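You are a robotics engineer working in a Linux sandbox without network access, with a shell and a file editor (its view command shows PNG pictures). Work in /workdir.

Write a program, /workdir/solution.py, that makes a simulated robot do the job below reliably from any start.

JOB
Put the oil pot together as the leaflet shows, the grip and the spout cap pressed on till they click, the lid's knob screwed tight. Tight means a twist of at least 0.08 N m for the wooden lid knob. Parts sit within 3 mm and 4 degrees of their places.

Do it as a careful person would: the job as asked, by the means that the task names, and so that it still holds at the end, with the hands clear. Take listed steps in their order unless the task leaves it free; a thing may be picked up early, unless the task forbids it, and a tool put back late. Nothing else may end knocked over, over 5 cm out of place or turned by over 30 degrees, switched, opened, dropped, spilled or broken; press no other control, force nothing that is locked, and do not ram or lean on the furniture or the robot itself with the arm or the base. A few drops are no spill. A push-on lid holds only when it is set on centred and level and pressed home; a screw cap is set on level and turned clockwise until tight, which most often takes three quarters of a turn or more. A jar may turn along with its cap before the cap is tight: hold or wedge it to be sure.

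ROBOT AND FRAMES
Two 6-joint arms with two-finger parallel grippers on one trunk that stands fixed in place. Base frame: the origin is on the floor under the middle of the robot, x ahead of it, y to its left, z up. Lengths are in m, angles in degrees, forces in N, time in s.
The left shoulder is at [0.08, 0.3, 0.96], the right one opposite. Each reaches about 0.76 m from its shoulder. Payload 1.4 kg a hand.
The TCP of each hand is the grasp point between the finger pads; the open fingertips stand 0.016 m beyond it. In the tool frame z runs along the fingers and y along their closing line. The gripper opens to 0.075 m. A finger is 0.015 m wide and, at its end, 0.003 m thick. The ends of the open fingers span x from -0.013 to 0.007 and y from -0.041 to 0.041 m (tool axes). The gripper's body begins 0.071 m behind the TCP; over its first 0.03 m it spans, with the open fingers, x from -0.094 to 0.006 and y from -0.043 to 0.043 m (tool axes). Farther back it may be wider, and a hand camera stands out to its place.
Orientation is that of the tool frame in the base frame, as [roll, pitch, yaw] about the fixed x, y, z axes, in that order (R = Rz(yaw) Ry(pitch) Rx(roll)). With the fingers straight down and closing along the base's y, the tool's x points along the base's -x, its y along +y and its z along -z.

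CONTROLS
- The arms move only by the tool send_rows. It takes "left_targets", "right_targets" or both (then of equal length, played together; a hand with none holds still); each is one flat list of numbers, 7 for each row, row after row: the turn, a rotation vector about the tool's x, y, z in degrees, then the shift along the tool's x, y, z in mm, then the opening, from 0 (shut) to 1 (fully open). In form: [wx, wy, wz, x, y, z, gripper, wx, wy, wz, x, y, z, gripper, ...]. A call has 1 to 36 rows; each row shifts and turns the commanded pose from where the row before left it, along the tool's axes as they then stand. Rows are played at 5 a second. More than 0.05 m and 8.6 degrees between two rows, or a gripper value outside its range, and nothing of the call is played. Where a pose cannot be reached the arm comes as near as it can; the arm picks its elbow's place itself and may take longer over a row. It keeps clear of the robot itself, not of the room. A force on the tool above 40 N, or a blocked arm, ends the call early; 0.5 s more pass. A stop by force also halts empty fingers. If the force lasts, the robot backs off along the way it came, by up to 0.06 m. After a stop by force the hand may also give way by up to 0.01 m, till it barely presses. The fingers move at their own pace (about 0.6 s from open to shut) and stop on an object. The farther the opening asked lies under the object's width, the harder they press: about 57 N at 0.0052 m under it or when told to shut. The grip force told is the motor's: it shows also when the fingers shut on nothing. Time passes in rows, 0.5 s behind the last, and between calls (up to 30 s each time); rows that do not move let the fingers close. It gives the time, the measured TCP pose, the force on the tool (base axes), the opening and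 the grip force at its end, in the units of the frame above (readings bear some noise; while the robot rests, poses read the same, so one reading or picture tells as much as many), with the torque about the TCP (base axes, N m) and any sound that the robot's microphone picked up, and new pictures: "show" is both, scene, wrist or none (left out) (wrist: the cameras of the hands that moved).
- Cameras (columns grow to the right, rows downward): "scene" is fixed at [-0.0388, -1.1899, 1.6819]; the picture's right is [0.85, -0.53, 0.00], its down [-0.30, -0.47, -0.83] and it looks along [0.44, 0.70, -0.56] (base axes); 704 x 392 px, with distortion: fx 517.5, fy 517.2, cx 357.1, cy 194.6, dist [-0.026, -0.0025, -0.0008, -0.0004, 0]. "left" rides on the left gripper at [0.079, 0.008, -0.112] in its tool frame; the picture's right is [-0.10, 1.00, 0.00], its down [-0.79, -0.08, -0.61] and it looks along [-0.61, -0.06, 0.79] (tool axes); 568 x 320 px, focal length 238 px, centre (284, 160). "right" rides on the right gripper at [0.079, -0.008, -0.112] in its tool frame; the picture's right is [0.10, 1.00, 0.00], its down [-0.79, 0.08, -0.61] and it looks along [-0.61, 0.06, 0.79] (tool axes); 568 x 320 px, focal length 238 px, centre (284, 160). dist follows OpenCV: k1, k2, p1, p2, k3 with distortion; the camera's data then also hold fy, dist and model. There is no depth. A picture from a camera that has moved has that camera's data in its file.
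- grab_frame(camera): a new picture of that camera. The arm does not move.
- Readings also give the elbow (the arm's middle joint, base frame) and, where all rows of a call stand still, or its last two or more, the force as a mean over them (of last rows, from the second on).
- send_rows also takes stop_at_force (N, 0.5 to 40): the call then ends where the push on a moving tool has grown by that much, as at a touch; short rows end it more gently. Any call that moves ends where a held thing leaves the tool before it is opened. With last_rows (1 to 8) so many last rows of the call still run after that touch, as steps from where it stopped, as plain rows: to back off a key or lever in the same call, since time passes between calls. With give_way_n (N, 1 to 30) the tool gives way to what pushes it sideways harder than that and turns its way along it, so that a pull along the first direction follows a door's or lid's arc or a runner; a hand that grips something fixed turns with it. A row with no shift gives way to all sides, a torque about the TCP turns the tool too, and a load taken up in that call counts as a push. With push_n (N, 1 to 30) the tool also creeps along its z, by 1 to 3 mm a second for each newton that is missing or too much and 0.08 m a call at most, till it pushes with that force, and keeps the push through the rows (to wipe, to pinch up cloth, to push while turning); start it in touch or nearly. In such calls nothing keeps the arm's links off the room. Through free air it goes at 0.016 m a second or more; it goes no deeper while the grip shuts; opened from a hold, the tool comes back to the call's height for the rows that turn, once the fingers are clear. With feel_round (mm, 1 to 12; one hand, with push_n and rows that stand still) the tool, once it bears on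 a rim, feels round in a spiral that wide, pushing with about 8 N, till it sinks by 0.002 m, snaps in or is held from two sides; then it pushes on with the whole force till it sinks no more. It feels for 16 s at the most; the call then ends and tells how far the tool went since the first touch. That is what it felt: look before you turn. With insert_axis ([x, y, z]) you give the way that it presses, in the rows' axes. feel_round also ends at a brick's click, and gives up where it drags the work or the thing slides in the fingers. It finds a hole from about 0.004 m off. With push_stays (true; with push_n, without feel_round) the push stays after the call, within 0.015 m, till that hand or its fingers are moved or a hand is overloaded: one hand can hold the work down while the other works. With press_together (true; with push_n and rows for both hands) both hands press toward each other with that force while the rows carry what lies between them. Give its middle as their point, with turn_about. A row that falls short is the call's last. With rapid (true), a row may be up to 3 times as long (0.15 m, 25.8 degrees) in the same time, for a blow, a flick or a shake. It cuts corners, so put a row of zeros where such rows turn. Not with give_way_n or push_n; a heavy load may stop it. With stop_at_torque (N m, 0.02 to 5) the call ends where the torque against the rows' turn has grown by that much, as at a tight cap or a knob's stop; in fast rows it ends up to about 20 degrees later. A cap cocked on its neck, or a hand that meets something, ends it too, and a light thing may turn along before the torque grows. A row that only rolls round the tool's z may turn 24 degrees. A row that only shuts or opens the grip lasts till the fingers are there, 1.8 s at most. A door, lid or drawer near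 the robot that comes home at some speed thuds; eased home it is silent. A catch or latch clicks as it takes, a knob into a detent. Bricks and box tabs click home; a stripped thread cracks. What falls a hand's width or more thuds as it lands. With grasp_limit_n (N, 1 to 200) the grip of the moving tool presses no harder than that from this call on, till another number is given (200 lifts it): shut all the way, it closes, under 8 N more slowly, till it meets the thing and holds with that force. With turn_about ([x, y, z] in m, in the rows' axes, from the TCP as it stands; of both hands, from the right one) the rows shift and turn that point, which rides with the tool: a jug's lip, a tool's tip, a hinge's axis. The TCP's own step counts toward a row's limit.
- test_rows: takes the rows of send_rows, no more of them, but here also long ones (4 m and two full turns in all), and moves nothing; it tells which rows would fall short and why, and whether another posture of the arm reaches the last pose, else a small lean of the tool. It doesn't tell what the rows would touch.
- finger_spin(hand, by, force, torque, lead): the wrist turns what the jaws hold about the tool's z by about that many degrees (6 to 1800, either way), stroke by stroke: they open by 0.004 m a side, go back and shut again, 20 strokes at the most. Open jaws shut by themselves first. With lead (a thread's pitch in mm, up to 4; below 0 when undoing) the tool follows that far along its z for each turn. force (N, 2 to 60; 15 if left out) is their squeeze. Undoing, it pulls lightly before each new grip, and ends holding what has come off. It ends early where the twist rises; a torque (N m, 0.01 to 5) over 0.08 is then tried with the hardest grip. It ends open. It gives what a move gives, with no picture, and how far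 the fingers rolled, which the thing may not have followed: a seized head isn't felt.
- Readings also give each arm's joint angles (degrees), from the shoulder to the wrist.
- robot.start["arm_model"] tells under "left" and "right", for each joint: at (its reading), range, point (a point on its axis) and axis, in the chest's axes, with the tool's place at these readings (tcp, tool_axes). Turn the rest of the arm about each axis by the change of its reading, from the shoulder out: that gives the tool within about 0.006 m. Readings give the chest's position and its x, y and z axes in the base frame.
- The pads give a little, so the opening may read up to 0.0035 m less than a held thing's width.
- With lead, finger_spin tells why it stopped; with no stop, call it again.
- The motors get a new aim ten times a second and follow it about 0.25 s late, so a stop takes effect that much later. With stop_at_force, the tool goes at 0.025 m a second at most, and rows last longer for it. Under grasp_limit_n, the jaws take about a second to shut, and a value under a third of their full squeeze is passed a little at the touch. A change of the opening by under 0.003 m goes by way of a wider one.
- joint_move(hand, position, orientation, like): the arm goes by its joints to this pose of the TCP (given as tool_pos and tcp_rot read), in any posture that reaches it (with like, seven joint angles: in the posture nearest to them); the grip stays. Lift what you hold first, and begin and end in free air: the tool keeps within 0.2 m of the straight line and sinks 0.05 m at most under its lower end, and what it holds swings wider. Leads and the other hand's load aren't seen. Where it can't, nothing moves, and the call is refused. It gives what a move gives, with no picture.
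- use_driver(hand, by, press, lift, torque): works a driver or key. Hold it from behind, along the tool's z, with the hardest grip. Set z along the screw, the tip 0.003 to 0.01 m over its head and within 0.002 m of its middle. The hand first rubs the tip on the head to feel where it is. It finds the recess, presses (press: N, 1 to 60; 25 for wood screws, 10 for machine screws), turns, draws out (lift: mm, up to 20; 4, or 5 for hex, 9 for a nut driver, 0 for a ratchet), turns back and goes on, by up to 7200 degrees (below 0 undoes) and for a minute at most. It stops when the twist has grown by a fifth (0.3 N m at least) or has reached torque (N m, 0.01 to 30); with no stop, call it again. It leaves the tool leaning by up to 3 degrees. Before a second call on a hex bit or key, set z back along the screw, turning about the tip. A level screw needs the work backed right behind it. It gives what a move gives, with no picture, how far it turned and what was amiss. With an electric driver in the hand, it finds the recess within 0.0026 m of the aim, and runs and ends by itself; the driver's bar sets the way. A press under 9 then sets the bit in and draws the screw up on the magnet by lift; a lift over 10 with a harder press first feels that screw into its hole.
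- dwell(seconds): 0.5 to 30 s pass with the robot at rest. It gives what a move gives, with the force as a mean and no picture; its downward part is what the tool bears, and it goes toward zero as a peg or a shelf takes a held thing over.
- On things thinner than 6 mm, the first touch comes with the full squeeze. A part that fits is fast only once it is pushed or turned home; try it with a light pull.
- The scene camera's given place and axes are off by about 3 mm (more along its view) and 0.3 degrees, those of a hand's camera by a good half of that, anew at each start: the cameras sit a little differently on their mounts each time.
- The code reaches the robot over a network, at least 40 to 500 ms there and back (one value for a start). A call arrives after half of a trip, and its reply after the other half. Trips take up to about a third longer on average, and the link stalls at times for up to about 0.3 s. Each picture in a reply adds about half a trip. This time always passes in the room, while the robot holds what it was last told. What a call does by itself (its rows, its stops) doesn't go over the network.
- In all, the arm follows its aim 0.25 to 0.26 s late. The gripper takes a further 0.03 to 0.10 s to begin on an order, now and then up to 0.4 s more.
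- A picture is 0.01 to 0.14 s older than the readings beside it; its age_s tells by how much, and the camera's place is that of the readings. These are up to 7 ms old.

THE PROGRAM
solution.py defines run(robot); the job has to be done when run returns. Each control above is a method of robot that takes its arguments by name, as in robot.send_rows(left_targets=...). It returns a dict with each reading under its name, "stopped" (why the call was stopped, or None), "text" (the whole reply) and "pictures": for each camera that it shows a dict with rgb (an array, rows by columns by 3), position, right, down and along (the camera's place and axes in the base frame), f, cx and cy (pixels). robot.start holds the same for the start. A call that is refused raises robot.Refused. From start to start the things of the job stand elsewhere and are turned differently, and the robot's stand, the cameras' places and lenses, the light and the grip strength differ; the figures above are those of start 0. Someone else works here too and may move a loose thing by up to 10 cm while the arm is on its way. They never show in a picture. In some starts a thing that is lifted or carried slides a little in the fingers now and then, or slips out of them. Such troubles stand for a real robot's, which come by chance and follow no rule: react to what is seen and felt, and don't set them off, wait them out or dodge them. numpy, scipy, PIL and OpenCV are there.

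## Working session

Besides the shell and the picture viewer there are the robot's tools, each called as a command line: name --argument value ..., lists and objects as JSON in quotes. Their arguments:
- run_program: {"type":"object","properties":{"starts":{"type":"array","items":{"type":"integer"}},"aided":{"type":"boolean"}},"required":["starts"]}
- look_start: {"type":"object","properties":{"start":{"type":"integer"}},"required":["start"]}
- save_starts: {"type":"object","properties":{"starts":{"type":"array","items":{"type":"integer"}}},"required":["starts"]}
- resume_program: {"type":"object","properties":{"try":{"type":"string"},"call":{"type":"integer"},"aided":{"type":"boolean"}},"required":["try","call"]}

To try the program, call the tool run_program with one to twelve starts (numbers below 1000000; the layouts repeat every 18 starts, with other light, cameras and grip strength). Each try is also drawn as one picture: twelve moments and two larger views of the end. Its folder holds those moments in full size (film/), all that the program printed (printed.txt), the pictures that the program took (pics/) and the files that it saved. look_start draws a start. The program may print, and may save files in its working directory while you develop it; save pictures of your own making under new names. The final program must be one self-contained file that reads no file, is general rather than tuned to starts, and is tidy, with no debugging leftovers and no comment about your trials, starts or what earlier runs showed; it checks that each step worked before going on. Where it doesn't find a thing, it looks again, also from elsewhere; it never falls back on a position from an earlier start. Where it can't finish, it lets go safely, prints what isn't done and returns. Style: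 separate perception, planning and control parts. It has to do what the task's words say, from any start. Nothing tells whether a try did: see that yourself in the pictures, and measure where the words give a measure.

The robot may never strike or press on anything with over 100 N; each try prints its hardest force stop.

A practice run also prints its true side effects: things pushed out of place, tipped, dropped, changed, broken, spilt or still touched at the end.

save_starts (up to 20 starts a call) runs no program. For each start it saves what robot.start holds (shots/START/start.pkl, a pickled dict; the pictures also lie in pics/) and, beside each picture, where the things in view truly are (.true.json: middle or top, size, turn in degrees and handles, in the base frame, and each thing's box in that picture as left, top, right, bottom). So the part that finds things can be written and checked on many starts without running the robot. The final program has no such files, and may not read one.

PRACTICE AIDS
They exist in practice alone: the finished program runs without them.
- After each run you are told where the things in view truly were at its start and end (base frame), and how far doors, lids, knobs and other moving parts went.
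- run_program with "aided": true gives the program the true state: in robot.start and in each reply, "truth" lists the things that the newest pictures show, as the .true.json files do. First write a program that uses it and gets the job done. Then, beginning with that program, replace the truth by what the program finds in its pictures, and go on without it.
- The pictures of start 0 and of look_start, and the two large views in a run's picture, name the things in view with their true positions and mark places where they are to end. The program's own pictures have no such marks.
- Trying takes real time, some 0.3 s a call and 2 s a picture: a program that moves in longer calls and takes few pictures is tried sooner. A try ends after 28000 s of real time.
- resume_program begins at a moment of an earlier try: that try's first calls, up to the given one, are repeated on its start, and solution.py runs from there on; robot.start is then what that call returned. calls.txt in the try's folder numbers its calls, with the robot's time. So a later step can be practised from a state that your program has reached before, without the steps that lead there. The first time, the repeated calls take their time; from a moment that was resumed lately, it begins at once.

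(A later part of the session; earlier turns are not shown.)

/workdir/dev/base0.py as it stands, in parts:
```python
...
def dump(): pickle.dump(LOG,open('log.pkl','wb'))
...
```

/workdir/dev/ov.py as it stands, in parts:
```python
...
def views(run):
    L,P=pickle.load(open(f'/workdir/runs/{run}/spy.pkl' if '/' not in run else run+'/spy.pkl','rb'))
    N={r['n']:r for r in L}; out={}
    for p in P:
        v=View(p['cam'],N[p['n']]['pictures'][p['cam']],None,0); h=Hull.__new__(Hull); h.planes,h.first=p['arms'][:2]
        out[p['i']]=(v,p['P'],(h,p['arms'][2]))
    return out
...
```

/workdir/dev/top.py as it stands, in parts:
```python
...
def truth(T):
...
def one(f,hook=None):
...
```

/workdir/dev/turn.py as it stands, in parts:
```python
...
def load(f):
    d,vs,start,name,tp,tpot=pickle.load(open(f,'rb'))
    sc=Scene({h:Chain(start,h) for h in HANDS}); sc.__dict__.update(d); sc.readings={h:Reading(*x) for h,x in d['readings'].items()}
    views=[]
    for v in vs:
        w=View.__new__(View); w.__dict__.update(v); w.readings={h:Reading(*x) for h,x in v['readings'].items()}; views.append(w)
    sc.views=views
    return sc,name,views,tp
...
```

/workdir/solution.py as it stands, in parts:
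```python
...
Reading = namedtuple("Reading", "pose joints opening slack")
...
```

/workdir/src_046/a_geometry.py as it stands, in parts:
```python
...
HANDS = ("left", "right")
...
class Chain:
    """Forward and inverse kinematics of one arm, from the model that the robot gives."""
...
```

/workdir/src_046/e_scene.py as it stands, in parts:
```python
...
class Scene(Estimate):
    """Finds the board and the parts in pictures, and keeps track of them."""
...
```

```bash
cd /workdir && cat src/c_vision.py
```

```text
# ======================================================================================
# Perception: pictures and edge fitting
# ======================================================================================

# log(red / green) of each material; shadows hardly change it.
HUE = np.array([-0.32, 1.1, 0.42, 0.06, 0.02, 0.0, 0.0, 0.08])

Edges = namedtuple("Edges", "points pixels normals sides ring scale")
Fit = namedtuple("Fit", "pose information gradient share count sought likeness")


def hue(colours):
    return np.log((colours[..., 0] + 6) / (colours[..., 1] + 6))


def yellowness(colours):
    return np.log((colours[..., 1] + 6) / (colours[..., 2] + 6))


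def lightness(colours):
    return np.log(colours.mean(-1) + 10)


def is_green(colours):
    red, yellow = hue(colours), yellowness(colours)
    return (red < -0.08) & (yellow > 0.05) & (yellow - red > 0.34)


def is_glaring(colours):
    return colours.min(-1) > 240


def colour_cast(rgb, otherwise):
    """How much redder and less blue than in white light the picture shows the green board, if it shows it."""
    colours = cv2.resize(rgb, None, fx=0.25, fy=0.25, interpolation=cv2.INTER_AREA).astype(float)
    green = colours[is_green(colours) & (colours.max(-1) < 245)]
    return np.median(hue(green) + yellowness(green)) / 2 + 0.012 if len(green) > 150 else otherwise


class View:
    """One picture, freed of its colour cast, with its lens and the readings that go with it."""

    def __init__(self, camera, picture, readings, last_cast):
        self.camera, self.readings = camera, readings
        rgb = np.ascontiguousarray(picture["rgb"], np.uint8)
        self.cast = colour_cast(rgb, last_cast)
        unclipped = np.clip((255.0 - rgb.min(-1, keepdims=True)) / 40, 0, 1)
        self.rgb = np.clip(rgb * np.exp(self.cast * unclipped * [-1, 0, 1]), 0, 255).round().astype(np.uint8)
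        self.size = np.array(self.rgb.shape[1::-1])
        self.focal = np.array([picture["f"], picture.get("fy", picture["f"])])
        self.centre = np.array([picture["cx"], picture["cy"]]) - 0.5
        self.distortion = picture.get("dist")
        axes = np.column_stack([picture["right"], picture["down"], picture["along"]])
        self.told_pose = step_to_pose(pose_to_step(frame(picture["position"], axes)))

    def project(self, points):
        """Pixels of points given in the camera's axes."""
        xy = points[..., :2] / np.maximum(points[..., 2:], 0.005)
        if self.distortion is not None:
            k1, k2, p1, p2, k3 = self.distortion
            xy = np.clip(xy, -1.8, 1.8)
            x, y, r2 = xy[..., 0], xy[..., 1], (xy ** 2).sum(-1)
            bounded = np.minimum(r2, 3.0)
            gain = 1 + bounded * (k1 + bounded * (k2 + bounded * k3))
            xy = np.stack([x * gain + 2 * p1 * x * y + p2 * (r2 + 2 * x * x),
                           y * gain + 2 * p2 * x * y + p1 * (r2 + 2 * y * y)], -1)
        return xy * self.focal + self.centre

    def rays(self, pixels):
        """Directions, in the camera's axes, of these pixels."""
        rays = np.c_[(pixels - self.centre) / self.focal, np.ones(len(pixels))]
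        for _ in range(4):
            rays[:, :2] += (pixels - self.project(rays)) / self.focal
        return rays

    def lattice(self, spacing):
        """Pixels spread evenly over the picture, as rows by columns by 2."""
        return np.stack(np.meshgrid(*(np.arange(0, size, spacing) + (spacing - 1) / 2 for size in self.size)), -1)

    def shows(self, pixels):
        return ((pixels > 2) & (pixels < self.size - 3)).all(-1)

    def colours(self, pixels):
        """Colours at a two-dimensional array of pixels."""
        colours = cv2.remap(self.rgb, pixels.astype(np.float32), None, cv2.INTER_LINEAR, borderMode=cv2.BORDER_REPLICATE)
        return colours.astype(np.float32)


def cast_all(placed, rays):
    """Depth and material of the nearest of the (shape, pose in the camera) along each ray."""
    hits = [shape.cast(inverse(pose)[:3, 3], rays @ pose[:3, :3]) for shape, pose in placed]
    depth, material = (np.array(column) for column in zip(*hits))
    return depth.min(0), material[depth.argmin(0), np.arange(len(rays))]


def visible_edges(view, shape, pose, others, beyond=0.0):
    """The edges that the shape shows at this pose in the camera, with the materials on their two sides."""
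    pixel = max(pose[2, 3], 0.08) / view.focal[0]
    outline = shape.outline(inverse(pose)[:3, 3], 2.5 * pixel)
    points, tangents, ring = (column[length(outline[0][:, :2]) >= beyond] for column in outline)
    seen, tangents = apply(pose, points), tangents @ pose[:3, :3].T
    across = np.cross(tangents, seen)
    across /= length(across)[:, None]
    depth, material = cast_all([(shape, pose)] + others, np.vstack([seen - 1e-4 * across, seen + 1e-4 * across]))
    buried = ((1 - depth.reshape(2, -1)) * length(seen)).min(0)
    keep = (buried < np.where(ring, 3, 0.5) * MM) & (seen[:, 2] > 0.04)
    pixels = view.project(seen)
    along = view.project(seen + 1e-4 * tangents) - pixels
    sideways = (view.project(seen + 1e-4 * across) - pixels) / 1e-4
    normals = along[:, ::-1] * [1, -1] / (length(along)[:, None] + 1e-12)
    scale = (normals * sideways).sum(1)
    edges = Edges(points, pixels, normals * np.sign(scale)[:, None], material.reshape(2, -1).T, ring, np.abs(scale))
    return select(edges, keep)


def select(edges, keep):
    return Edges(*(column[keep] for column in edges))


def expected_steps(edges):
    """Signs of the steps in hue and in lightness across each edge, 0 where they are not known."""
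    change = HUE[edges.sides[:, 1]] - HUE[edges.sides[:, 0]]
    hole = edges.sides == HOLE
    darker = hole | (edges.sides == BLACK) & (edges.sides[:, ::-1] == CREAM)
    return np.sign(change) * (np.abs(change) > 0.2) * ~(edges.ring | hole.any(1)), 1.0 * darker[:, 0] - darker[:, 1]


def is_telling(edges):
    hue_sign, light_sign = expected_steps(edges)
    return (hue_sign != 0) | (light_sign != 0) | edges.ring


def edge_strength(edges, before, middle, after):
    """From 0 to 1, how well the colours across each edge (edges by trials by 3) match what it should show."""
    hue_sign, light_sign = (sign[:, None] for sign in expected_steps(edges))
    hue_before, hue_after = hue(before), hue(after)
    light_step = lightness(after) - lightness(before)
    warm = HUE[edges.sides].max(1)[:, None]
    warm_seen = np.maximum(hue_before, hue_after)
    by_hue = np.clip(hue_sign * (hue_after - hue_before) / (0.14 + 0.22 * warm) - 0.3, 0, 1)
    by_hue *= np.where(warm > 0.2, warm_seen > 0.1 * warm, np.abs(warm_seen) < 0.28)
    by_light = np.clip(light_sign * light_step / 0.4 - 0.3, 0, 1)
    by_shade = np.clip(np.abs(light_step) / 0.25 - 0.25, 0, 0.7)
    redder = (hue(middle) - warm_seen) * (0.5 + middle[..., 1] / 150)  # glare makes the ring pale
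    by_ring = np.clip(redder / 0.06 - 0.2, 0, 1) * (hue(middle) > -0.06)
    return np.where(edges.ring[:, None], by_ring, np.where(hue_sign, by_hue, np.where(light_sign, by_light, by_shade)))


def edge_candidates(view, shape, edges, reach):
    """Offsets (px) along each edge's normal at which the picture has such an edge, and their strengths."""
    pad = 10
    offsets = np.arange(-2 * reach - pad, 2 * reach + pad + 1) / 2
    across = edges.pixels[:, None] + offsets[:, None] * edges.normals[:, None]
    along = (edges.normals[:, ::-1] * [1, -1])[:, None]
    colours = sum(view.colours(across + k * along) for k in (-1, 0, 1)) / 3
    slopes = gaussian_filter1d(colours, 1.3, axis=1, order=1)
    colours = gaussian_filter1d(colours, 0.7, axis=1)
    rows, columns = np.arange(len(across))[:, None], np.arange(pad - 1, len(offsets) - pad + 1)
    response = length(slopes)[:, columns]
    half = np.zeros((len(across), 1), int)
    if edges.ring.any():
        half[edges.ring, 0] = np.clip(np.round(edges.scale[edges.ring] * shape.ring[2]), 2, 5)
        redder = slopes[..., 0] - slopes[..., 1]
        both = np.sqrt(np.maximum(redder[rows, columns - half], 0) * np.maximum(-redder[rows, columns + half], 0))
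        response = np.where(edges.ring[:, None], both, response)
    left, middle, right = response[:, :-2], response[:, 1:-1], response[:, 2:]
    peak = (middle > left) & (middle >= right)
    columns = columns[1:-1]
    before, after = colours[rows, columns - half - 3], colours[rows, columns + half + 3]
    strength = edge_strength(edges, before, colours[:, columns], after)
    return offsets[columns] + peak * 0.25 * (right - left) / np.maximum(2 * middle - left - right, 1e-6), strength * peak


def pose_jacobian(view, pose, edges):
    """How each edge moves along its normal (px) with a shift and turn of the part in its own axes."""
    seen = apply(pose, edges.points)
    slope = np.stack([((view.project(seen + 1e-5 * axis) - edges.pixels) * edges.normals).sum(1)
                      for axis in pose[:3, :3].T], 1) / 1e-5
    return np.hstack([slope, np.cross(edges.points, slope)])


def best_shift(edges, telling, strength, reach):
    """Each edge's offset (px) under the shift of the whole outline that meets most candidates."""
    grid = np.array(list(itertools.product(np.arange(-reach, reach + 1), repeat=2)))
    grid = grid[length(grid) <= reach]
    blurred = gaussian_filter1d(maximum_filter1d(strength[telling], 5, axis=1), 1.5, axis=1)
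    index = np.round(2 * (edges.normals[telling] @ grid.T + reach)).astype(int)
    score = np.take_along_axis(blurred, index, 1).sum(0) * (1 - 0.15 * length(grid) / reach)
    return edges.normals @ grid[score.argmax()]


def fit_shape(view, shape, guess, covariance, others, reach, sure=False, beyond=0.0):
    """Fits the shape's pose in the camera to the picture, starting within reach (px) of the guess.

    Where the part is sure to be there, mere changes of shade will do if it shows few edges of colour.
    Only what lies beyond the given distance from the part's axis is fitted.
    """
    prior = np.zeros((7, 7))
    prior[:6, :6], prior[6, 6] = np.linalg.inv(covariance), 1 / 0.2 ** 2  # the last is the outline's bleed, px
    pose = guess
    for stage, widths in enumerate(((3.0, 2.5, 2.0, 1.5), (1.5, 1.1, 0.8), (0.8, 0.7, 0.7))):
        edges = visible_edges(view, shape, pose, others, beyond)
        edges = select(edges, view.shows(edges.pixels))
        telling = is_telling(edges)
        telling |= sure and telling.sum() < 0.2 * len(telling)
        if telling.sum() < 8:
            return None
        offsets, strength = edge_candidates(view, shape, edges, reach + 3 if stage == 0 else 5)
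        jacobian = np.c_[pose_jacobian(view, pose, edges), expected_steps(edges)[0]]
        to_guess = np.r_[pose_to_step(inverse(pose) @ guess), 0]
        expected = best_shift(edges, telling, strength[:, 6:-6], reach) if stage == 0 else np.zeros(len(telling))
        trust = np.where(edges.ring, 2.0, np.where(telling, 1.0, 0.5 * (stage > 0))) / 0.7 ** 2
        for width in widths:
            nearness = np.exp(-0.5 * ((offsets - expected[:, None]) / width) ** 2)
            liking = strength * nearness
            found = offsets[np.arange(len(offsets)), liking.argmax(1)]
            weighted = jacobian.T * liking.max(1) * trust / max(1.0, width ** 2)
            information, gradient = weighted @ jacobian, weighted @ found
            step = np.linalg.solve(information + prior, gradient + prior @ to_guess)
            expected = jacobian @ step
        pose = pose @ step_to_pose(step[:6])
    met = telling & (liking.max(1) > 0.25)
    glare = is_glaring(view.colours(edges.pixels[:, None] + edges.normals[:, None] * [[-2], [2]])).any(1)
    sought = np.where(edges.ring & glare & ~met, 0.3, telling).sum()
    likeness = (nearness * (strength > 0.1)).max(1).sum() / (len(met) + 5)  # by all edges, even faint ones
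    gradient = gradient - information[:, :6] @ step[:6]
    bleed = information[:6, 6] / (information[6, 6] + prior[6, 6])
    return Fit(pose, information[:6, :6] - np.outer(bleed, information[6, :6]), gradient[:6] - bleed * gradient[6],
               met.sum() / sought, met.sum(), sought, likeness)


def face_spots(shape, pose, others):
    """Points (camera's axes) spread over what the shape shows of itself, and their materials."""
    skin = apply(pose, shape.skin(12))
    flat = skin[:, :2] / np.maximum(skin[:, 2:], 0.02)
    shares = np.array(list(itertools.product(np.linspace(0.16, 0.84, 6), repeat=2)))
    rays = np.c_[flat.min(0) + shares * np.ptp(flat, axis=0), np.ones(len(shares))]
    depth, material = cast_all([(shape, pose)], rays)
    keep = depth < (cast_all(others, rays)[0] if others else np.inf)
    return rays[keep] * depth[keep, None], material[keep]


def looks_like(materials, colours):
    """Whether the colours (spots by trials by 3) may be those of the spots' materials."""
    red, yellow = hue(colours), yellowness(colours)
    grey, bright = np.abs(red - 0.05) < 0.22, colours.mean(-1)
    pink = (red > 0.13) & (yellow < 0.3 * red) & (bright > 100)
    tests = np.stack([red < -0.17, (red > 0.4) & (red > 1.3 * yellow) | pink,
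                      (red > 0.16) & (red < 0.8) & (yellow > 0.6 * red),
                      grey & (bright > 45), grey & (yellow < 0.28), grey & (bright < 85), red > -0.17])
    return tests[materials, np.arange(len(materials))]


def edge_evidence(view, shape, edges):
    """How strongly the picture speaks for these edges or, below 0, against them."""
    offsets, strength = edge_candidates(view, shape, edges, 2)
    strength = (strength * (1 - 0.1 * offsets ** 2)).max(1)
    inside = edges.pixels + edges.normals * np.where(edges.sides[:, :1] == ROOM, 2.5, -2.5)
    own = looks_like(edges.sides.min(1, initial=HOLE), view.colours(inside[:, None]))[:, 0]
    credible = own | (edges.sides != ROOM).all(1)  # the room is full of other things' edges
    return np.where(is_telling(edges), strength - 0.2, 0.6 * (strength * credible - 0.25)).sum()


def colour_share(view, shape, pose, others):
    """The share of the shape's face that has its colours, and the share that is in sight."""
    spots, materials = face_spots(shape, pose, others)
    pixels = view.project(spots)
    shown = view.shows(pixels)
    if not shown.any():
        return 0.0, 0.0
    matches = looks_like(materials, view.colours(pixels[:, None]))[shown]
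    return matches.mean(), shown.sum() / len(face_spots(shape, pose, [])[0])


def score_shifts(view, shape, pose, shifts, is_free):
    """How well the picture shows the shape at each of many small shifts (camera's axes) of its pose."""
    scores = np.zeros(len(shifts))
    spots, materials = face_spots(shape, pose, [])
    if len(spots) < 8:
        return scores
    pixels = view.project(spots[:, None] + shifts)
    free = is_free(pixels)
    coloured = (looks_like(materials, view.colours(pixels)) & free).sum(0) / np.maximum(free.sum(0), 1)
    likely = (free.mean(0) > 0.55) & (coloured > 0.65)
    if not likely.any():
        return scores
    edges = visible_edges(view, shape, pose, [])
    telling = np.flatnonzero(is_telling(edges))
    if len(telling) < 8:
        return scores
    edges = select(edges, telling[::1 + len(telling) // 50])
    pixels = view.project(apply(pose, edges.points)[:, None] + shifts[likely])
    free, normals = is_free(pixels), edges.normals[:, None] * np.where(edges.ring, 1.3, 0.8)[:, None, None]
    before, after = view.colours(pixels - 3 * normals), view.colours(pixels + 3 * normals)
    strength = np.max([edge_strength(edges, before, view.colours(pixels + k * normals), after) for k in (-1, 0, 1)], 0)
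    scores[likely] = coloured[likely] * (strength * free).sum(0) / (0.8 * free.sum(0) + 0.2 * len(free))
    return scores
```

```bash
cd /workdir && cat src/d_filter.py; grep -n "def plan_top\|def plan_view\|def plan_look\|^def " src/f_planning.py
```

```text
# ======================================================================================
# Perception: where the hands, the cameras and the parts truly are
# ======================================================================================

Reading = namedtuple("Reading", "pose joints opening force slack")


def read_hand(reply, hand):
    axes = Rotation.from_euler("xyz", reply[hand + "_tcp_rot"], degrees=True).as_matrix()
    return Reading(frame(reply[hand + "_tool_pos"], axes), np.radians(reply[hand + "_joint angles"])[Chain.JOINTS],
                   reply[hand + "_gripper_width"], np.array(reply.get(hand + "_mean force", reply[hand + "_force"])),
                   np.zeros(6))


def spread(level, height, tilt, yaw):
    """Standard deviations of a pose, from mm and degrees."""
    return np.array([level * MM, level * MM, height * MM, tilt * DEG, tilt * DEG, yaw * DEG])


class Estimate:
    """A Kalman filter over the arms' joint errors, the cameras' mounts and the poses of the parts.

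    A part's pose is kept relative to its carrier: the room (None), a hand or another part.
    """

    PLAY = np.array([0.06, 0.05, 0.07, 0.09, 0.09, 0.09]) * DEG
    BACKLASH = np.array([0.07, 0.0, 0.0, 0.0, 0.025, 0.025]) * DEG

    def __init__(self, chains):
        self.chains = chains
        blocks = {"scene": spread(3, 6, 0.35, 0.35)}
        for hand in HANDS:
            blocks[hand, "foot"] = spread(4.5, 3, 0.35, 0.2)
            blocks[hand, "offset"] = np.array([0.4, 0.5, 0.7, 2.5, 2.0, 3.0]) * DEG
            blocks[hand, "sag"] = np.full(3, 0.8 * DEG)
            blocks[hand, "play"] = self.PLAY
            blocks[hand] = spread(2, 2.5, 0.25, 0.25)
        blocks.update({name: spread(1, 1, 1, 1) for name in SHAPES})
        ends = np.cumsum([len(block) for block in blocks.values()])
        self.at = {key: slice(end - len(block), end) for (key, block), end in zip(blocks.items(), ends)}
        self.mean = np.zeros(ends[-1])
        root = np.diag(np.concatenate(list(blocks.values())))
        for hand in HANDS:
            foot, wrist = self.at[hand, "foot"].start, self.at[hand, "offset"].start + 3
            root[foot, wrist] = 0.22 * root[wrist, wrist]  # the readings err more in angle than in place
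            self.mean[foot + 4] = -0.9 * DEG
            self.mean[self.at[hand, "sag"]] = np.array([1.5, 0.4, 1.3]) * DEG
        self.covariance = root @ root.T
        self.readings, self.local, self.carrier = {}, {}, {}

    def note(self, reply):
        """Takes up new readings; the play of the joints is forgotten as they move."""
        readings = {hand: read_hand(reply, hand) for hand in HANDS}
        for hand, before in self.readings.items():
            moved = readings[hand].joints - before.joints
            readings[hand].slack[:] = np.clip(before.slack - moved, -self.BACKLASH, self.BACKLASH)
            kept = np.exp(-0.02 - np.abs(moved).max() / (8 * DEG))
            self.fade((hand, "play"), kept, self.PLAY * np.sqrt(1 - kept ** 2))
        self.readings = readings

    def fade(self, key, kept, deviation):
        at = self.at[key]
        self.mean[at] *= kept
        self.covariance[at] *= np.reshape(kept, (-1, 1))
        self.covariance[:, at] *= kept
        self.covariance[at, at] += np.diag(deviation ** 2) if deviation.ndim == 1 else deviation @ deviation.T

    def place(self, name, carrier, local, deviation):
        """Starts the part's pose afresh."""
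        self.carrier[name], self.local[name] = carrier, local
        self.fade(name, 0.0, deviation)

    def loosen(self, name, deviation):
        self.fade(name, 1.0, deviation)

    def relax(self, name, local, kept, deviation):
        """Keeps only these shares of how the part's pose differs from the given one."""
        self.local[name] = local @ step_to_pose(pose_to_step(inverse(local) @ self.local[name]) * kept)
        self.fade(name, kept, deviation)

    def turn(self, name, angle):
        """Turns the part about its own axis."""
        spin = upright((0, 0, 0), angle)
        self.local[name] = self.local[name] @ spin
        change = np.eye(len(self.mean))
        change[self.at[name], self.at[name]] = adjoint(inverse(spin))
        self.covariance = change @ self.covariance @ change.T

    def forget(self, name):
        self.local.pop(name, None)
        self.carrier.pop(name, None)

    def correction(self, hand, joints, slack=0.0):
        """What turns the hand's read pose into the true one, and its twists by the filter's state."""
        chain = self.chains[hand]
        offset, play, sag = (self.at[hand, key] for key in ("offset", "play", "sag"))
        read, by_joint, _ = chain.forward(joints)
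        levers = (skew(read[:3, 3]) @ by_joint[3:] - by_joint[:3])[2, 1:4]
        errors = self.mean[offset] + self.mean[play] + slack
        errors[1:4] += self.mean[sag] * levers
        true, by_joint, _ = chain.forward(joints + errors)
        foot, twists = self.adjusted((hand, "foot"), frame(chain.base), np.zeros((6, len(self.mean))))
        twists[:, offset] = twists[:, play] = by_joint
        twists[:, sag] = by_joint[:, 1:4] * levers
        return foot @ frame(-chain.base) @ true @ inverse(read), twists

    def joints_for(self, hand, pose):
        """About the joint angles that are read when the hand truly has this pose."""
        chain = self.chains[hand]
        foot = frame(chain.base) @ step_to_pose(self.mean[self.at[hand, "foot"]]) @ frame(-chain.base)
        joints = chain.solve(inverse(foot) @ pose) - self.mean[self.at[hand, "offset"]]
        reach = length((pose[:3, 3] - chain.base)[:2])
        joints[1:3] += self.mean[self.at[hand, "sag"]][:2] * [-reach, -0.7 * reach]
        return joints

    def aim_for(self, hand, pose):
        """The pose that is read when the hand truly has this one."""
        return inverse(self.correction(hand, self.joints_for(hand, pose))[0]) @ pose

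    def locate(self, name, readings=None):
        """Pose of a hand or part (None: the room) in the base frame, and its twists by the state."""
        if name is None:
            return np.eye(4), np.zeros((6, len(self.mean)))
        if name in HANDS:
            reading = (readings or self.readings)[name]
            change, twists = self.correction(name, reading.joints, reading.slack)
            return change @ reading.pose, twists
        pose, twists = self.locate(self.carrier[name], readings)
        return self.adjusted(name, pose @ self.local[name], twists)

    def locate_camera(self, view):
        if view.camera not in HANDS:
            return self.adjusted(view.camera, view.told_pose, self.locate(None)[1])
        pose, twists = self.locate(view.camera, view.readings)
        return self.adjusted(view.camera, pose @ inverse(view.readings[view.camera].pose) @ view.told_pose, twists)

    def adjusted(self, key, pose, twists):
        pose = pose @ step_to_pose(self.mean[self.at[key]])
        twists[:, self.at[key]] = adjoint(pose)
        return pose, twists

    @staticmethod
    def relative(viewer, thing):
        return inverse(viewer[0]) @ thing[0], adjoint(inverse(thing[0])) @ (thing[1] - viewer[1])

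    def in_view(self, view, name):
        return self.relative(self.locate_camera(view), self.locate(name, view.readings))

    def pose(self, name):
        return self.locate(name)[0]

    def fuse(self, view, name, fit, gate):
        """Takes up a fit, unless it is more surprising (chi square) than the gate. Tells whether it did."""
        floor = np.diag(spread(1, 1, 0, 0) * length(fit.pose[:3, 3]) * 0.8 + spread(0, 0, 0.15, 0.1)) ** 2
        damping = np.linalg.inv(np.eye(6) + fit.information @ floor)
        information, gradient = damping @ fit.information, damping @ fit.gradient
        before = self.mean
        for _ in range(3):
            pose, twists = self.in_view(view, name)
            residual = gradient - information @ (pose_to_step(inverse(fit.pose) @ pose) + twists @ (before - self.mean))
            shared = self.covariance @ twists.T
            gain = np.linalg.inv(np.eye(6) + information @ twists @ shared)
            pull = gain @ residual
            self.mean = before + shared @ pull
        self.surprise = pull @ twists @ shared @ pull
        if self.surprise > gate:
            self.mean = before
            return False
        self.covariance = self.covariance - shared @ gain @ information @ shared.T
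        self.covariance = (self.covariance + self.covariance.T) / 2
        for part in self.local:
            self.local[part] = self.local[part] @ step_to_pose(self.mean[self.at[part]])
            self.mean[self.at[part]] = 0
        return True


25:def tool_axes(heading, lean):
30:def outlook(chain, inward, reach, height):
36:def rest_pose(chain):
40:def survey_poses(scene, hand):
46:def pinching(point, lean):
53:def grasps(name):
69:def hand_cloud(opening_mm):
221:def carry_bounds(name, start, end):
227:def plan_carry(name, start, end):
239:def free_places(scene, name, tilt):
251:def plan_relay(scene, name, start, holds=None):
275:def seat_pose(scene, name):
283:def seat_stop(scene, name, holds=None):
290:def rim_stop(scene, name, holds=None):
304:def next_stop(scene, name, holds=None):
309:def taking_stop(scene, name, play):
317:def holding(scene, name):
323:def plan_taking(scene, name):
334:def plan_lift(scene, name, rise):
344:def plan_aside(scene, name):
354:def plan_straightening(scene, name):
361:def plan_push(scene, way):
386:def plan_strokes(scene):
```

```bash
cd /workdir && ls runs/047_start277 runs/047_start280 && tail -3 runs/047_start277/printed.txt && ls runs/047_start277/pics | tail -14 && ls runs/047_start280/pics | tail -14; tail -60 runs/047_start277/calls.txt | cut -c1-150
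```

```text
runs/047_start277:
calls.txt
film
film.png
pics
printed.txt
solution.py

runs/047_start280:
calls.txt
film
film.png
pics
printed.txt
solution.py
Done: screw the knob tight.
Done: set the strainer and the lid straight.
The oil pot is put together.
534_right.json
534_right.png
537_left.json
537_left.png
539_left.json
539_left.png
562_left.json
562_left.png
564_left.json
564_left.png
566_left.json
566_left.png
569_right.json
569_right.png
644_left.json
644_left.png
648_right.json
648_right.png
650_right.json
650_right.png
670_right.json
670_right.png
672_right.json
672_right.png
674_right.json
674_right.png
677_left.json
677_left.png
460 973.8 s send_rows
461 974.8 s send_rows
462 975.7 s send_rows
463 976.7 s send_rows
464 977.7 s send_rows
465 978.7 s send_rows
466 979.7 s send_rows
467 981.5 s send_rows
468 982.5 s send_rows
469 983.5 s send_rows
470 984.5 s send_rows
471 985.5 s send_rows
472 986.5 s send_rows
473 987.5 s send_rows
474 988.9 s send_rows
475 990.7 s send_rows
476 994.7 s send_rows
477 995.7 s send_rows
478 999.4 s send_rows
479 1000.4 s send_rows
480 1005.4 s send_rows
481 1006.4 s send_rows
482 1012.0 s send_rows
483 1018.5 s send_rows
484 1019.5 s send_rows
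485 1029.3 s send_rows
486 1035.4 s send_rows
487 1036.4 s send_rows
488 1038.1 s send_rows
489 1039.1 s send_rows
490 1041.2 s send_rows
491 1042.2 s send_rows
492 1043.2 s send_rows
493 1044.2 s send_rows
494 1045.4 s send_rows
495 1046.4 s send_rows
496 1047.5 s send_rows
497 1048.5 s send_rows
498 1050.5 s send_rows
499 1051.5 s send_rows
500 1052.5 s send_rows
501 1053.5 s send_rows
502 1054.5 s send_rows
503 1055.5 s send_rows
504 1056.5 s send_rows
505 1057.5 s send_rows
506 1058.5 s send_rows
507 1059.4 s send_rows
508 1060.8 s send_rows
509 1062.6 s send_rows
510 1064.7 s send_rows
511 1065.7 s send_rows
512 1069.3 s send_rows
513 1070.3 s send_rows
514 1075.4 s send_rows
515 1076.4 s send_rows
516 1082.0 s send_rows
517 1088.5 s send_rows
518 1089.5 s send_rows
519 1099.1 s send_rows
```

```bash
cd /workdir && python - <<'E'
import cv2,numpy as np,glob
rows=[]
for s in (277,280):
    fs=sorted(glob.glob(f'runs/047_start{s}/pics/*.png'))[-4:]
    rows+= [np.hstack([cv2.imread(f) for f in fs[:2]]),np.hstack([cv2.imread(f) for f in fs[2:]])]
cv2.imwrite('pics/last.png',np.vstack(rows))
E
sed -n 66,220p src/f_planning.py; sed -n 350,405p src/f_planning.py
```

```text
@functools.lru_cache(maxsize=None)
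def hand_cloud(opening_mm):
    """Points all over the hand in tool axes, and the extra room that each needs."""
    points, room = [CAMERA + [[6 * MM, 0, -8 * MM]]], [[0.036]]
    for number, piece in enumerate(hand_pieces(opening_mm * MM)):
        box, spacing = piece.reshape(2, 2, 2, 3), (4 if number < 4 else 12) * MM
        for axis in range(3):
            count = int(length(np.diff(box, axis=axis)).max() / spacing) + 2
            box = np.linspace(box.take(0, axis), box.take(1, axis), count, axis=axis)
        shell = np.ones(box.shape[:3], bool)
        shell[1:-1, 1:-1, 1:-1] = False
        points.append(box[shell])
        room.append(np.full(shell.sum(), 0.0 if number < 4 else 4 * MM))
    return np.vstack(points), np.concatenate(room)


class Space:
    """The room that one hand has, with the parts and the other arm as they now stand."""

    def __init__(self, scene, hand, without=(), other_arm=True):
        self.scene, self.hand, self.chain = scene, hand, scene.chains[hand]
        self.parts = [(SHAPES[name], inverse(scene.pose(name)), name in scene.unsure) for name in scene.local
                      if name not in without and scene.root(name) != hand]
        self.load = [apply(inverse(scene.pose(hand)) @ scene.pose(name), SHAPES[name].skin())
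                     for name in scene.local if name not in without and scene.root(name) == hand]
        lost = scene.dropped.keys() - scene.local.keys()  # these may lie on top of anything
        self.headroom = max((SHAPES[name].height for name in lost), default=0.0)
        self.other = None
        if other_arm:
            other = other_hand(hand)
            body = apply(scene.pose(other), np.vstack([hand_cloud(75)[0][::3], CAMERA + cube(0.022)]))
            body = np.vstack([body, self.links(scene.chains[other], scene.readings[other].joints)])
            if scene.held_by(other):  # that arm needs room to lower its part
                body = np.vstack([body, body - UP * SEATS[scene.held_by(other)].depth])
            self.other = cKDTree(body)

    @staticmethod
    def links(chain, joints):
        points = chain.forward(joints)[2]
        return (np.linspace(points[2:4], points[3:5], 6).reshape(-1, 1, 3) + cube(0.03)).reshape(-1, 3)

    def gap(self, tool, opening, floor=True, share=1.0):
        """The least distance to anything else from the hand, with this share of its extra room, and what it holds."""
        points, room = hand_cloud(round(opening / MM))
        points = apply(tool, np.vstack([points, *self.load]))
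        room = np.r_[share * room, np.zeros(len(points) - len(room))]
        x, height = points[:, 0], points[:, 2] - BOARD_TOP - self.headroom
        distance = np.minimum(height + (0 if floor else 0.02) * (room == 0), np.maximum(x - 0.15, height - 0.11))
        if self.scene.board is not None:  # behind the board stand the leaflet and kitchen things
            distance = np.minimum(distance, 0.85 * (self.scene.board[1, 0] + 0.03 + 0.55 * height - x))
        for shape, to_part, unsure in self.parts:
            local = apply(to_part, points - UP * self.headroom)
            outside = np.max([length(local[:, :2]) - shape.extent, local[:, 2] - shape.height, -local[:, 2]], 0)
            near = outside < 0.04
            if near.any():
                distance[near] = np.minimum(distance[near], outside[near] if unsure else shape.distance(local[near]))
        gap = (distance - room).min()
        if self.other is not None:
            own = np.vstack([points[::5], self.links(self.chain, self.chain.solve(tool))])
            gap = min(gap, self.other.query(own, distance_upper_bound=0.08)[0].min() - 0.03)
        return min(gap, 0.04)

    def strain(self, tool, margin=3 * DEG):
        """The cost of the arm's posture at this pose; infinite out of reach."""
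        joints = self.scene.joints_for(self.hand, tool)
        room = self.chain.room(joints)
        if room < margin:
            return np.inf
        stretch = (max(55 * DEG - joints[2], 0) / (15 * DEG)) ** 2
        wrist = 0.4 * (joints[5] / (90 * DEG)) ** 2 + 0.4 * ((joints[4] - np.pi / 2) / (60 * DEG)) ** 2
        shunned = sum(1.5 * np.exp(-(length(joints - mishap) / (20 * DEG)) ** 2) for mishap in self.scene.mishaps[self.hand])
        return 3 * DEG / room + stretch + wrist + shunned

    def is_clear(self, path, opening, margin):
        """Whether the tool poses keep the margin, or near their two ends as much of it as these have."""
        ends = [(pose, self.gap(pose, opening)) for pose in (path[0], path[-1])]
        for pose in path[1:-1]:
            needed = min(gap - 1.5 * MM + 0.25 * max(length((pose - end)[:3, 3]) - 0.02, 0) for end, gap in ends)
            if self.gap(pose, opening) < min(margin, needed):
                return False
        return True

    def route(self, goal, opening):
        """Tool poses that lead clear of things from where the hand is to the goal, or None."""
        if np.isinf(self.strain(goal, 0.3 * DEG)):
            return None
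        start = self.scene.pose(self.hand)
        first, last = self.chain.solve(start), self.chain.solve(goal)
        back = np.array([0, -DEG, 0, 0, 0, 0])
        lifts = sorted(itertools.product((0, 5, 10, 16, 24), repeat=2), key=sum)
        detours = [[first + a * back, last + b * back] for a, b in lifts]
        drawn_in = [np.r_[joints[0], np.radians([-15, 105, 55, 90, 0])] for joints in (first, last)]
        detours += [[first + a * back, *drawn_in, last + b * back] for a, b in lifts[::3]]
        for margin, detour in itertools.product((0.018, 0.008), detours):
            path, corners = [start], [first] + detour + [last]
            for a, b in zip(corners, corners[1:]):
                count = int(np.ceil(np.abs((b - a) * [1, 1, 0.7, 0.5, 0.5, 0.4]).max() / (2.5 * DEG)))
                path += [self.chain.forward(joints)[0] for joints in np.linspace(a, b, count + 1)[1:]]
            path = path[:max(len(path) - 1, 1)] + [goal]
            if self.is_clear(path, opening, margin):
                return path[1:]
        return None

    def viewpoints(self, target, distance, opening, preference):
        """Tool poses from which the hand's camera has the target clear of the fingers, best first."""
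        sight = np.array([-np.sin(19 * DEG), 0, np.cos(19 * DEG)])
        choices = []
        for turn, lean, stretch in itertools.product(range(-90, 91, 15), range(0, 56, 9), (1.0, 1.2, 1.45)):
            heading = self.chain.bearing(target) + turn * DEG
            axes = tool_axes(heading, lean * DEG)
            tool = frame(target - axes @ (CAMERA + sight * (distance * stretch + self.headroom)), axes)
            choices.append((self.strain(tool) + 2 * (stretch - 1) + preference(heading, lean * DEG), tool))
        choices = sorted((item for item in choices if np.isfinite(item[0])), key=lambda item: item[0])
        return (tool for _, tool in choices if self.gap(tool, opening) > 0.022)


class Stop:
    """A pose in which a part is taken up or put down, reached straight from above."""

    def __init__(self, scene, name, pose, rise, play, holds=None):
        self.pose, self.rise, self.opening = pose, rise, PINCHES[name].width + 2 * play
        self.margin, self.share = (DEG, 0.75) if holds else (4 * DEG, 1.0)  # a planned hold leaves room to shift
        self.spaces = {hand: Space(scene, hand, [name], other_arm=False) for hand in HANDS}
        holds = holds or {(hand, number): tools for hand in HANDS for number, (_, tools) in enumerate(grasps(name))}
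        self.choices = {key: sorted((self.strain(key[0], pose @ tool), i, tool) for i, tool in enumerate(tools))
                        for key, tools in holds.items()}
        self.best = functools.lru_cache(maxsize=None)(self.choose)

    def strain(self, hand, tool):
        if tool[2, 2] > -0.24 or abs(tool[2, 1]) > 0.25 or tool[2, 0] > 0.6:
            return np.inf
        strain = self.spaces[hand].strain(raised(tool, self.rise), self.margin)
        if np.isfinite(strain):
            strain = max(strain, self.spaces[hand].strain(tool, self.margin))
        return strain + 15 * tool[2, 1] ** 2

    def least(self, key):
        return self.choices[key][0][0]

    def choose(self, key):
        """The cost and tool pose (part's axes) of the best among the alike poses for this hand and grasp."""
        best = np.inf, None
        for strain, _, tool in self.choices[key]:
            if strain >= best[0]:
                break
            gap = min(self.spaces[key[0]].gap(raised(self.pose @ tool, height), self.opening, False, self.share)
                      for height in (0, 0.015, 0.035))
            cost = strain + 3 * max(1 - gap / 0.012, 0) ** 2
            if gap > 0.4 * MM * self.margin / DEG and cost < best[0]:
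                best = cost, tool
        return best


                return pose
    return None


def plan_straightening(scene, name):
    """Where (pot's axes) to take the part's handle so that the part sits in the middle of its place."""
    pose = inverse(scene.pose("pot")) @ scene.pose(HANDLES[name])
    turn = TAB_LEAD - yaw_of(pose) if name == "strainer" else 0.0
    return frame(UP * pose[2, 3], rotation(UP * turn) @ pose[:3, :3])


def plan_push(scene, way):
    """The hand, and its pose in the strainer's axes, with one fingertip set to push the tab that way along x."""
    pose, straight = scene.pose("strainer"), seat_pose(scene, "strainer")
    _, half_width, end, _, height = SHAPES["strainer"].plates[0]
    cloud = hand_cloud(round(FULL_OPENING / MM))[0]
    best = Carry(np.inf, None, None)
    for hand, side in itertools.product(HANDS, (-1, 1)):
        before, after = (Space(scene, hand, without, other_arm=False) for without in ([], ["strainer"]))
        tip = cloud[(cloud[:, 2] > -0.01) & (cloud[:, 1] * side > 0)]
        for turn, lean, roll in itertools.product(range(-60, 61, 10), range(10, 61, 10), range(-40, 41, 10)):
            heading = before.chain.bearing(pose[:3, 3]) + turn * DEG
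            axes = pose[:3, :3].T @ tool_axes(heading, lean * DEG) @ rotation(UP * roll * DEG)
            points = tip @ axes.T
            cut = points[np.abs(points[:, 2] - points[:, 2].min() - 7 * MM) < 2.5 * MM]
            touch = frame([-way * half_width, end + 8 * MM, height] - cut[(way * cut[:, 0]).argmax()], axes)
            start = pose @ shifted(touch, [-way * RUN_UP, 0, 0])
            cost = max(before.strain(tool) for tool in (raised(start, 0.025), start, straight @ touch))
            if cost < best.cost:
                gap = min(after.gap(straight @ touch, FULL_OPENING),
                          *(before.gap(raised(start, rise * MM), FULL_OPENING) for rise in (0, 6, 12, 18)))
                cost += 3 * max(1 - gap / RUN_UP, 0) ** 2 if gap > 3 * MM else np.inf
                best = min(best, Carry(cost, hand, touch), key=lambda carry: carry.cost)
    return best[1:]


def plan_strokes(scene):
    """The hand, its pose from the knob's foot in the middle of a stroke, and the stroke's angle."""
    foot = seat_pose(scene, "knob")[:3, 3]
    step, opening = 6 * DEG, PINCHES["knob"].width + 2 * PINCHES["knob"].play
    best = np.inf, None, None, None
    for hand, (lean, tools) in itertools.product(HANDS, grasps("knob")):
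        if not 0 <= lean < 60 * DEG:
            continue
        space = Space(scene, hand, ["knob"], other_arm=False)
        poses = [upright(foot, space.chain.bearing(foot) + k * step) @ tools[0] for k in range(-12, 13)]
        strains = [space.strain(pose, 5 * DEG) if np.isfinite(space.strain(raised(pose, 0.035), DEG))
                   and space.gap(pose, opening) > 0.008 else np.inf for pose in poses]
        for half in range(3, 11):
            for middle in range(half, len(poses) - half):
                cost = (lean / (25 * DEG)) ** 2 + 3 * (8 / half) ** 2 + max(strains[middle - half:middle + half + 1])
                if cost < best[0]:
                    best = cost, hand, shifted(poses[middle], -foot), 2 * half * step
    return best[1:]
```

View /workdir/pics/last.png

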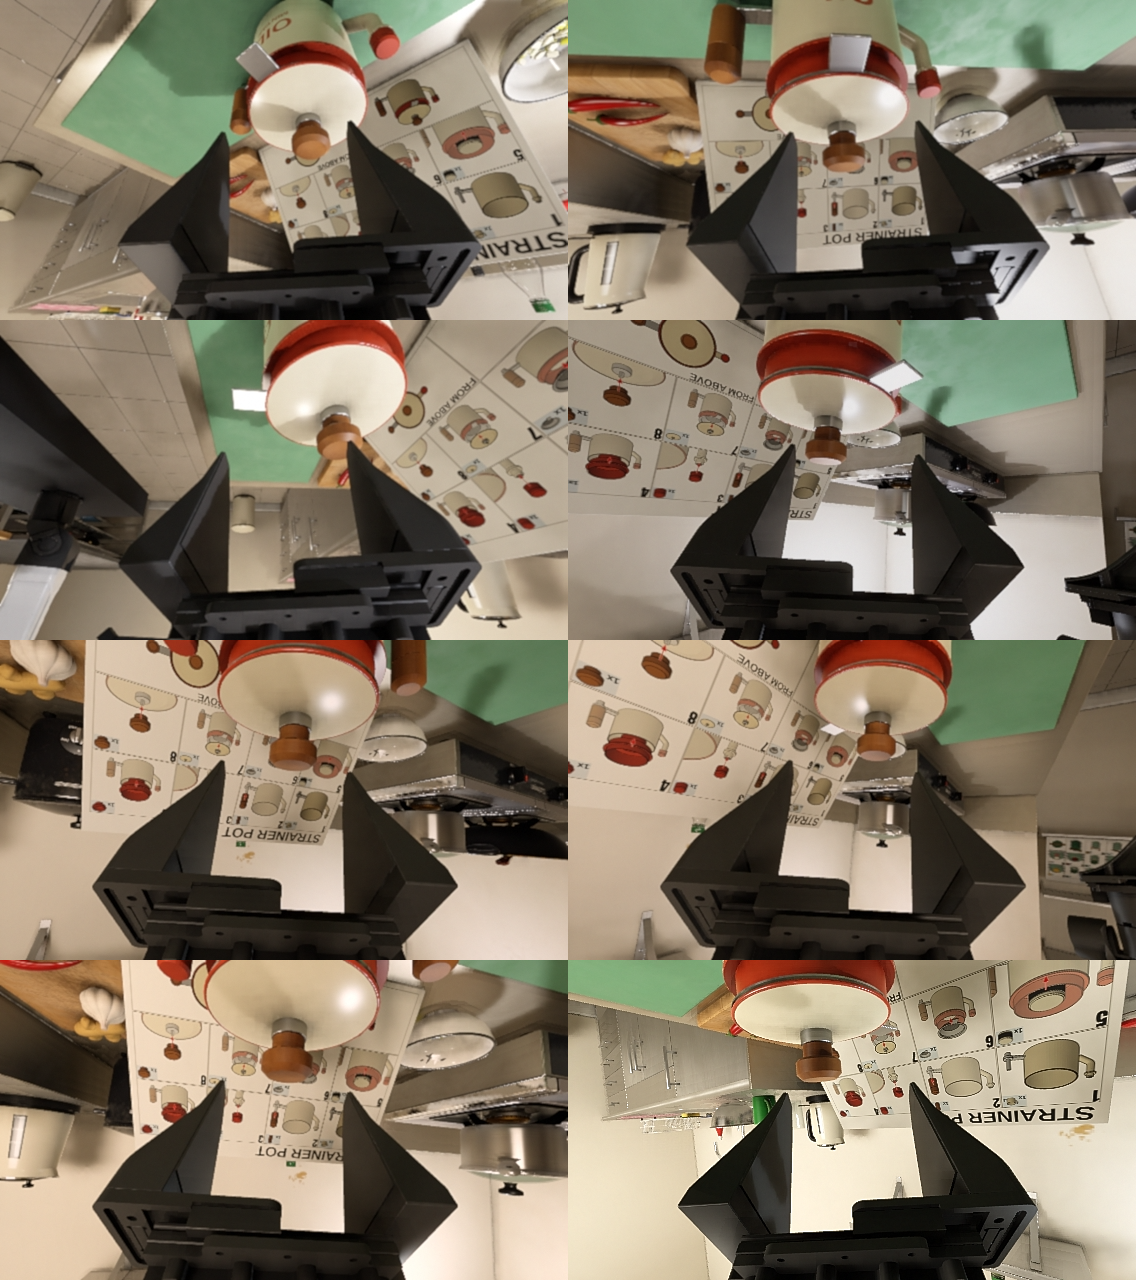

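```bash
cd /workdir && export OMP_NUM_THREADS=1 && cat > dev/top2.py <<'E'
# caches the scene just before each find_tab
import sys,pickle,glob,os,copy
exec(open('/workdir/dev/top.py').read().split("def one(")[0])
def prep(f):
    d=pickle.load(open(f,'rb')); ck=d['ck']; out=[]
    sc=Scene({h:Chain(ck['start'],h) for h in HANDS})
    for k,v in ck['scene'].items(): setattr(sc,k,v)
    sc.readings={h:Reading(*ck['readings'][h]) for h in HANDS}; T=dict(ck['truth'])
    for name,args,n,_ in d['ops']:
        a=[(sc.views[x[1]-d['nviews']] if x[0]=='view' else [sc.views[i-d['nviews']] for i in x[1]] if x[0]=='views' else d['L'][n]) if isinstance(x,tuple) else x for x in args]
        for t in d['L'][n].get('truth') or []: T[t['name']]=t
        if name=='add_view': a[1]=a[1]['pictures'][a[0]]
        if name=='find_turn' and a[0]=='strainer': name,a='find_tab',a[1:]
        if name=='search_missing': continue
        if name=='find_tab':
            c=copy.copy(sc); c.views=list(a[0])
            pickle.dump((c,truth(T)),open('/workdir/dev/tabs/%s_%d.pkl'%(os.path.basename(f)[:-4],n),'wb'))
        getattr(sc,name)(*a)
if __name__=='__main__':
    from multiprocessing import Pool
    os.makedirs('/workdir/dev/tabs',exist_ok=True)
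    Pool(2).map(prep,sorted(glob.glob('/workdir/dev/tops/*.pkl')),1)
E
timeout 550 python dev/top2.py; ls dev/tabs | wc -l; du -sh dev/tabs; grep -n "class Shape" -A135 src/a_geometry.py
```

```text
129
287M	dev/tabs
178:class Shape:
179-    """A part as turned profiles about upright axes, level plates and a thin red ring, given in mm.
180-
181-    The part's origin is the middle of its foot. A profile is (x of its axis, corners); it runs
182-    outward along the bottom and back along the top, each corner being (radius, height, material
183-    of the face that ends there). A plate is (x from, x to, y from, y to, height).
184-    A ring is (radius, height, width).
185-    """
186-
187-    def __init__(self, profiles, plates=(), ring=None):
188-        faces = [(x, a[0], a[1], b[0] - a[0], b[1] - a[1] or 0.05, b[2])
189-                 for x, corners in profiles for a, b in zip(corners, corners[1:])]
190-        self.x, self.r, self.z, self.dr, self.dz = np.array(faces)[:, :5].T * MM
191-        self.material = np.array(faces)[:, 5].astype(int)
192-        self.plates = np.reshape(plates, (-1, 5)) * MM
193-        self.ring = None if ring is None else np.array(ring) * MM
194-        self.radius = self.r.max()
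195-        self.height = (self.z + self.dz).max()
196-        self.extent = max((np.abs(self.x) + self.r).max(), np.abs(self.plates[:, :4]).max(initial=0) + MM)
197-        self.design = profiles, plates, ring
198-        self.body = Shape([item for item in profiles if item[0] == 0], ring=ring) if plates else self
199-
200-    def carrying(self, riders):
201-        """The shape together with the round bodies of others, each given with the place (m) of its foot."""
202-        profiles, plates, ring = self.design
203-        more = [(round(foot[0] / MM, 1), [(r, z + foot[2] / MM, material) for r, z, material in rider.design[0][0][1]])
204-                for rider, foot in riders]
205-        return Shape(profiles + more, plates, ring)
206-
207-    def distance(self, points):
208-        """How far the points are from the shape's skin."""
209-        out, up = np.hypot(points[:, :1] - self.x, points[:, 1:2]) - self.r, points[:, 2:] - self.z
210-        along = np.clip((out * self.dr + up * self.dz) / (self.dr ** 2 + self.dz ** 2), 0, 1)
211-        nearest = np.hypot(out - along * self.dr, up - along * self.dz).min(1)
212-        for x0, x1, y0, y1, z in self.plates:
213-            nearest = np.minimum(nearest, length(points - np.clip(points, [x0, y0, z], [x1, y1, z])))
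214-        return nearest
215-
216-    def skin(self, count=24):
217-        """Points on the shape's rims and corners."""
218-        angle = np.linspace(0, 2 * np.pi, count, endpoint=False)[:, None]
219-        rims = np.stack([self.x + self.r * np.cos(angle), self.r * np.sin(angle), self.z + 0 * angle], -1)
220-        corners = [(x, y, plate[4]) for plate in self.plates for x in plate[:2] for y in plate[2:4]]
221-        return np.vstack([rims.reshape(-1, 3), np.reshape(corners, (-1, 3))])
222-
223-    def cast(self, origin, rays):
224-        """How far along each ray it first meets the shape, and the material there."""
225-        depth, material = np.full(len(rays), np.inf), np.full(len(rays), BOARD)
226-        to_middle = UP * self.height / 2 - origin
227-        close = length(np.cross(rays, to_middle)) < length(rays) * np.hypot(self.extent, self.height / 2)
228-        if not close.any():
229-            return depth, material
230-        dx, dy, dz = rays[close].T[:, :, None]
231-        ox, oy, oz = origin[0] - self.x, origin[1], origin[2] - self.z
232-        slope = self.dr / self.dz
233-        radius = self.r + slope * oz
234-        a = dx * dx + dy * dy - (slope * dz) ** 2
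235-        b = ox * dx + oy * dy - radius * slope * dz
236-        with np.errstate(invalid="ignore", divide="ignore"):
237-            root = np.sqrt(b * b - a * (ox * ox + oy * oy - radius * radius))
238-            t = np.stack([(-b - root) / a, (-b + root) / a])
239-            along = (oz + t * dz) / self.dz
240-            t = np.where((t > 0) & (along >= 0) & (along <= 1), t, np.inf).min(0)
241-            flat = (self.plates[:, 4] - origin[2]) / dz
242-        px, py = origin[0] + flat * dx, origin[1] + flat * dy
243-        x0, x1, y0, y1 = self.plates[:, :4].T
244-        t = np.hstack([t, np.where((flat > 0) & (px > x0) & (px < x1) & (py > y0) & (py < y1), flat, np.inf)])
245-        depth[close] = t.min(1)
246-        material[close] = np.r_[self.material, [STEEL] * len(self.plates)][t.argmin(1)]
247-        return depth, np.where(np.isfinite(depth), material, BOARD)
248-
249-    def outline(self, eye, spacing):
250-        """Points and tangents of all that may show as an edge from the eye, and which lie on the ring."""
251-        normal = np.stack([self.dz, -self.dr]) / np.hypot(self.dr, self.dz)
252-        pieces = []
253-
254-        def circle(x, r, z):
255-            angle = np.linspace(0, 2 * np.pi, max(8, int(2 * np.pi * r / spacing)), endpoint=False)
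256-            out = np.c_[np.cos(angle), np.sin(angle), 0 * angle]
257-            return r * out + [x, 0, z], out
258-
259-        def line(a, b):
260-            count = int(round(length(b - a) / spacing))
261-            share = (np.arange(count)[:, None] + 0.5) / max(count, 1)
262-            pieces.append((a + share * (b - a), np.tile((b - a) / length(b - a), (count, 1))))
263-
264-        for i, (x, r, z) in enumerate(zip(self.x, self.r, self.z)):
265-            if r > 0 and (self.ring is None or length(self.ring[:2] - [r, z]) > self.ring[2]):
266-                points, out = circle(x, r, z)
267-                outward, upward = ((eye - points) * out).sum(1), eye[2] - z
268-                before, after = (normal[0, k] * outward + normal[1, k] * upward > 0 for k in (i - 1, i))
269-                marked = self.material[i] != self.material[i - 1] or normal[:, i] @ normal[:, i - 1] < 0.85
270-                glancing = r + self.dr[i] == 0 and upward < 0.45 * length(eye[:2])  # such a top may mirror the light
271-                keep = (before != after) & ~(after & glancing) | (before & marked)
272-                pieces.append((points[keep], np.cross(UP, out[keep])))
273-            if abs(normal[0, i]) > 0.05:
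274-                cosine = (r - normal[1, i] * (eye[2] - z) / normal[0, i]) / np.hypot(eye[0] - x, eye[1])
275-                for side in (-1, 1) if abs(cosine) < 1 else ():
276-                    angle = np.arctan2(eye[1], eye[0] - x) + side * np.arccos(cosine)
277-                    out = np.array([np.cos(angle), np.sin(angle), 0])
278-                    line(r * out + [x, 0, z], (r + self.dr[i]) * out + [x, 0, z + self.dz[i]])
279-        for x0, x1, y0, y1, z in self.plates:
280-            corners = np.array([[x0, y0, z], [x1, y0, z], [x1, y1, z], [x0, y1, z]])
281-            for k in range(4):
282-                line(corners[k - 1], corners[k])
283-        plain = sum(len(piece[0]) for piece in pieces)
284-        if self.ring is not None:
285-            points, out = circle(0, *self.ring[:2])
286-            pieces.append((points, np.cross(UP, out)))
287-        points, tangents = (np.vstack(column) for column in zip(*pieces))
288-        return points, tangents, np.arange(len(points)) >= plain
289-
290-
291-def profile(material, *corners, x=0):
292-    return x, [(corner + (material,))[:3] for corner in corners]
293-
294-
```

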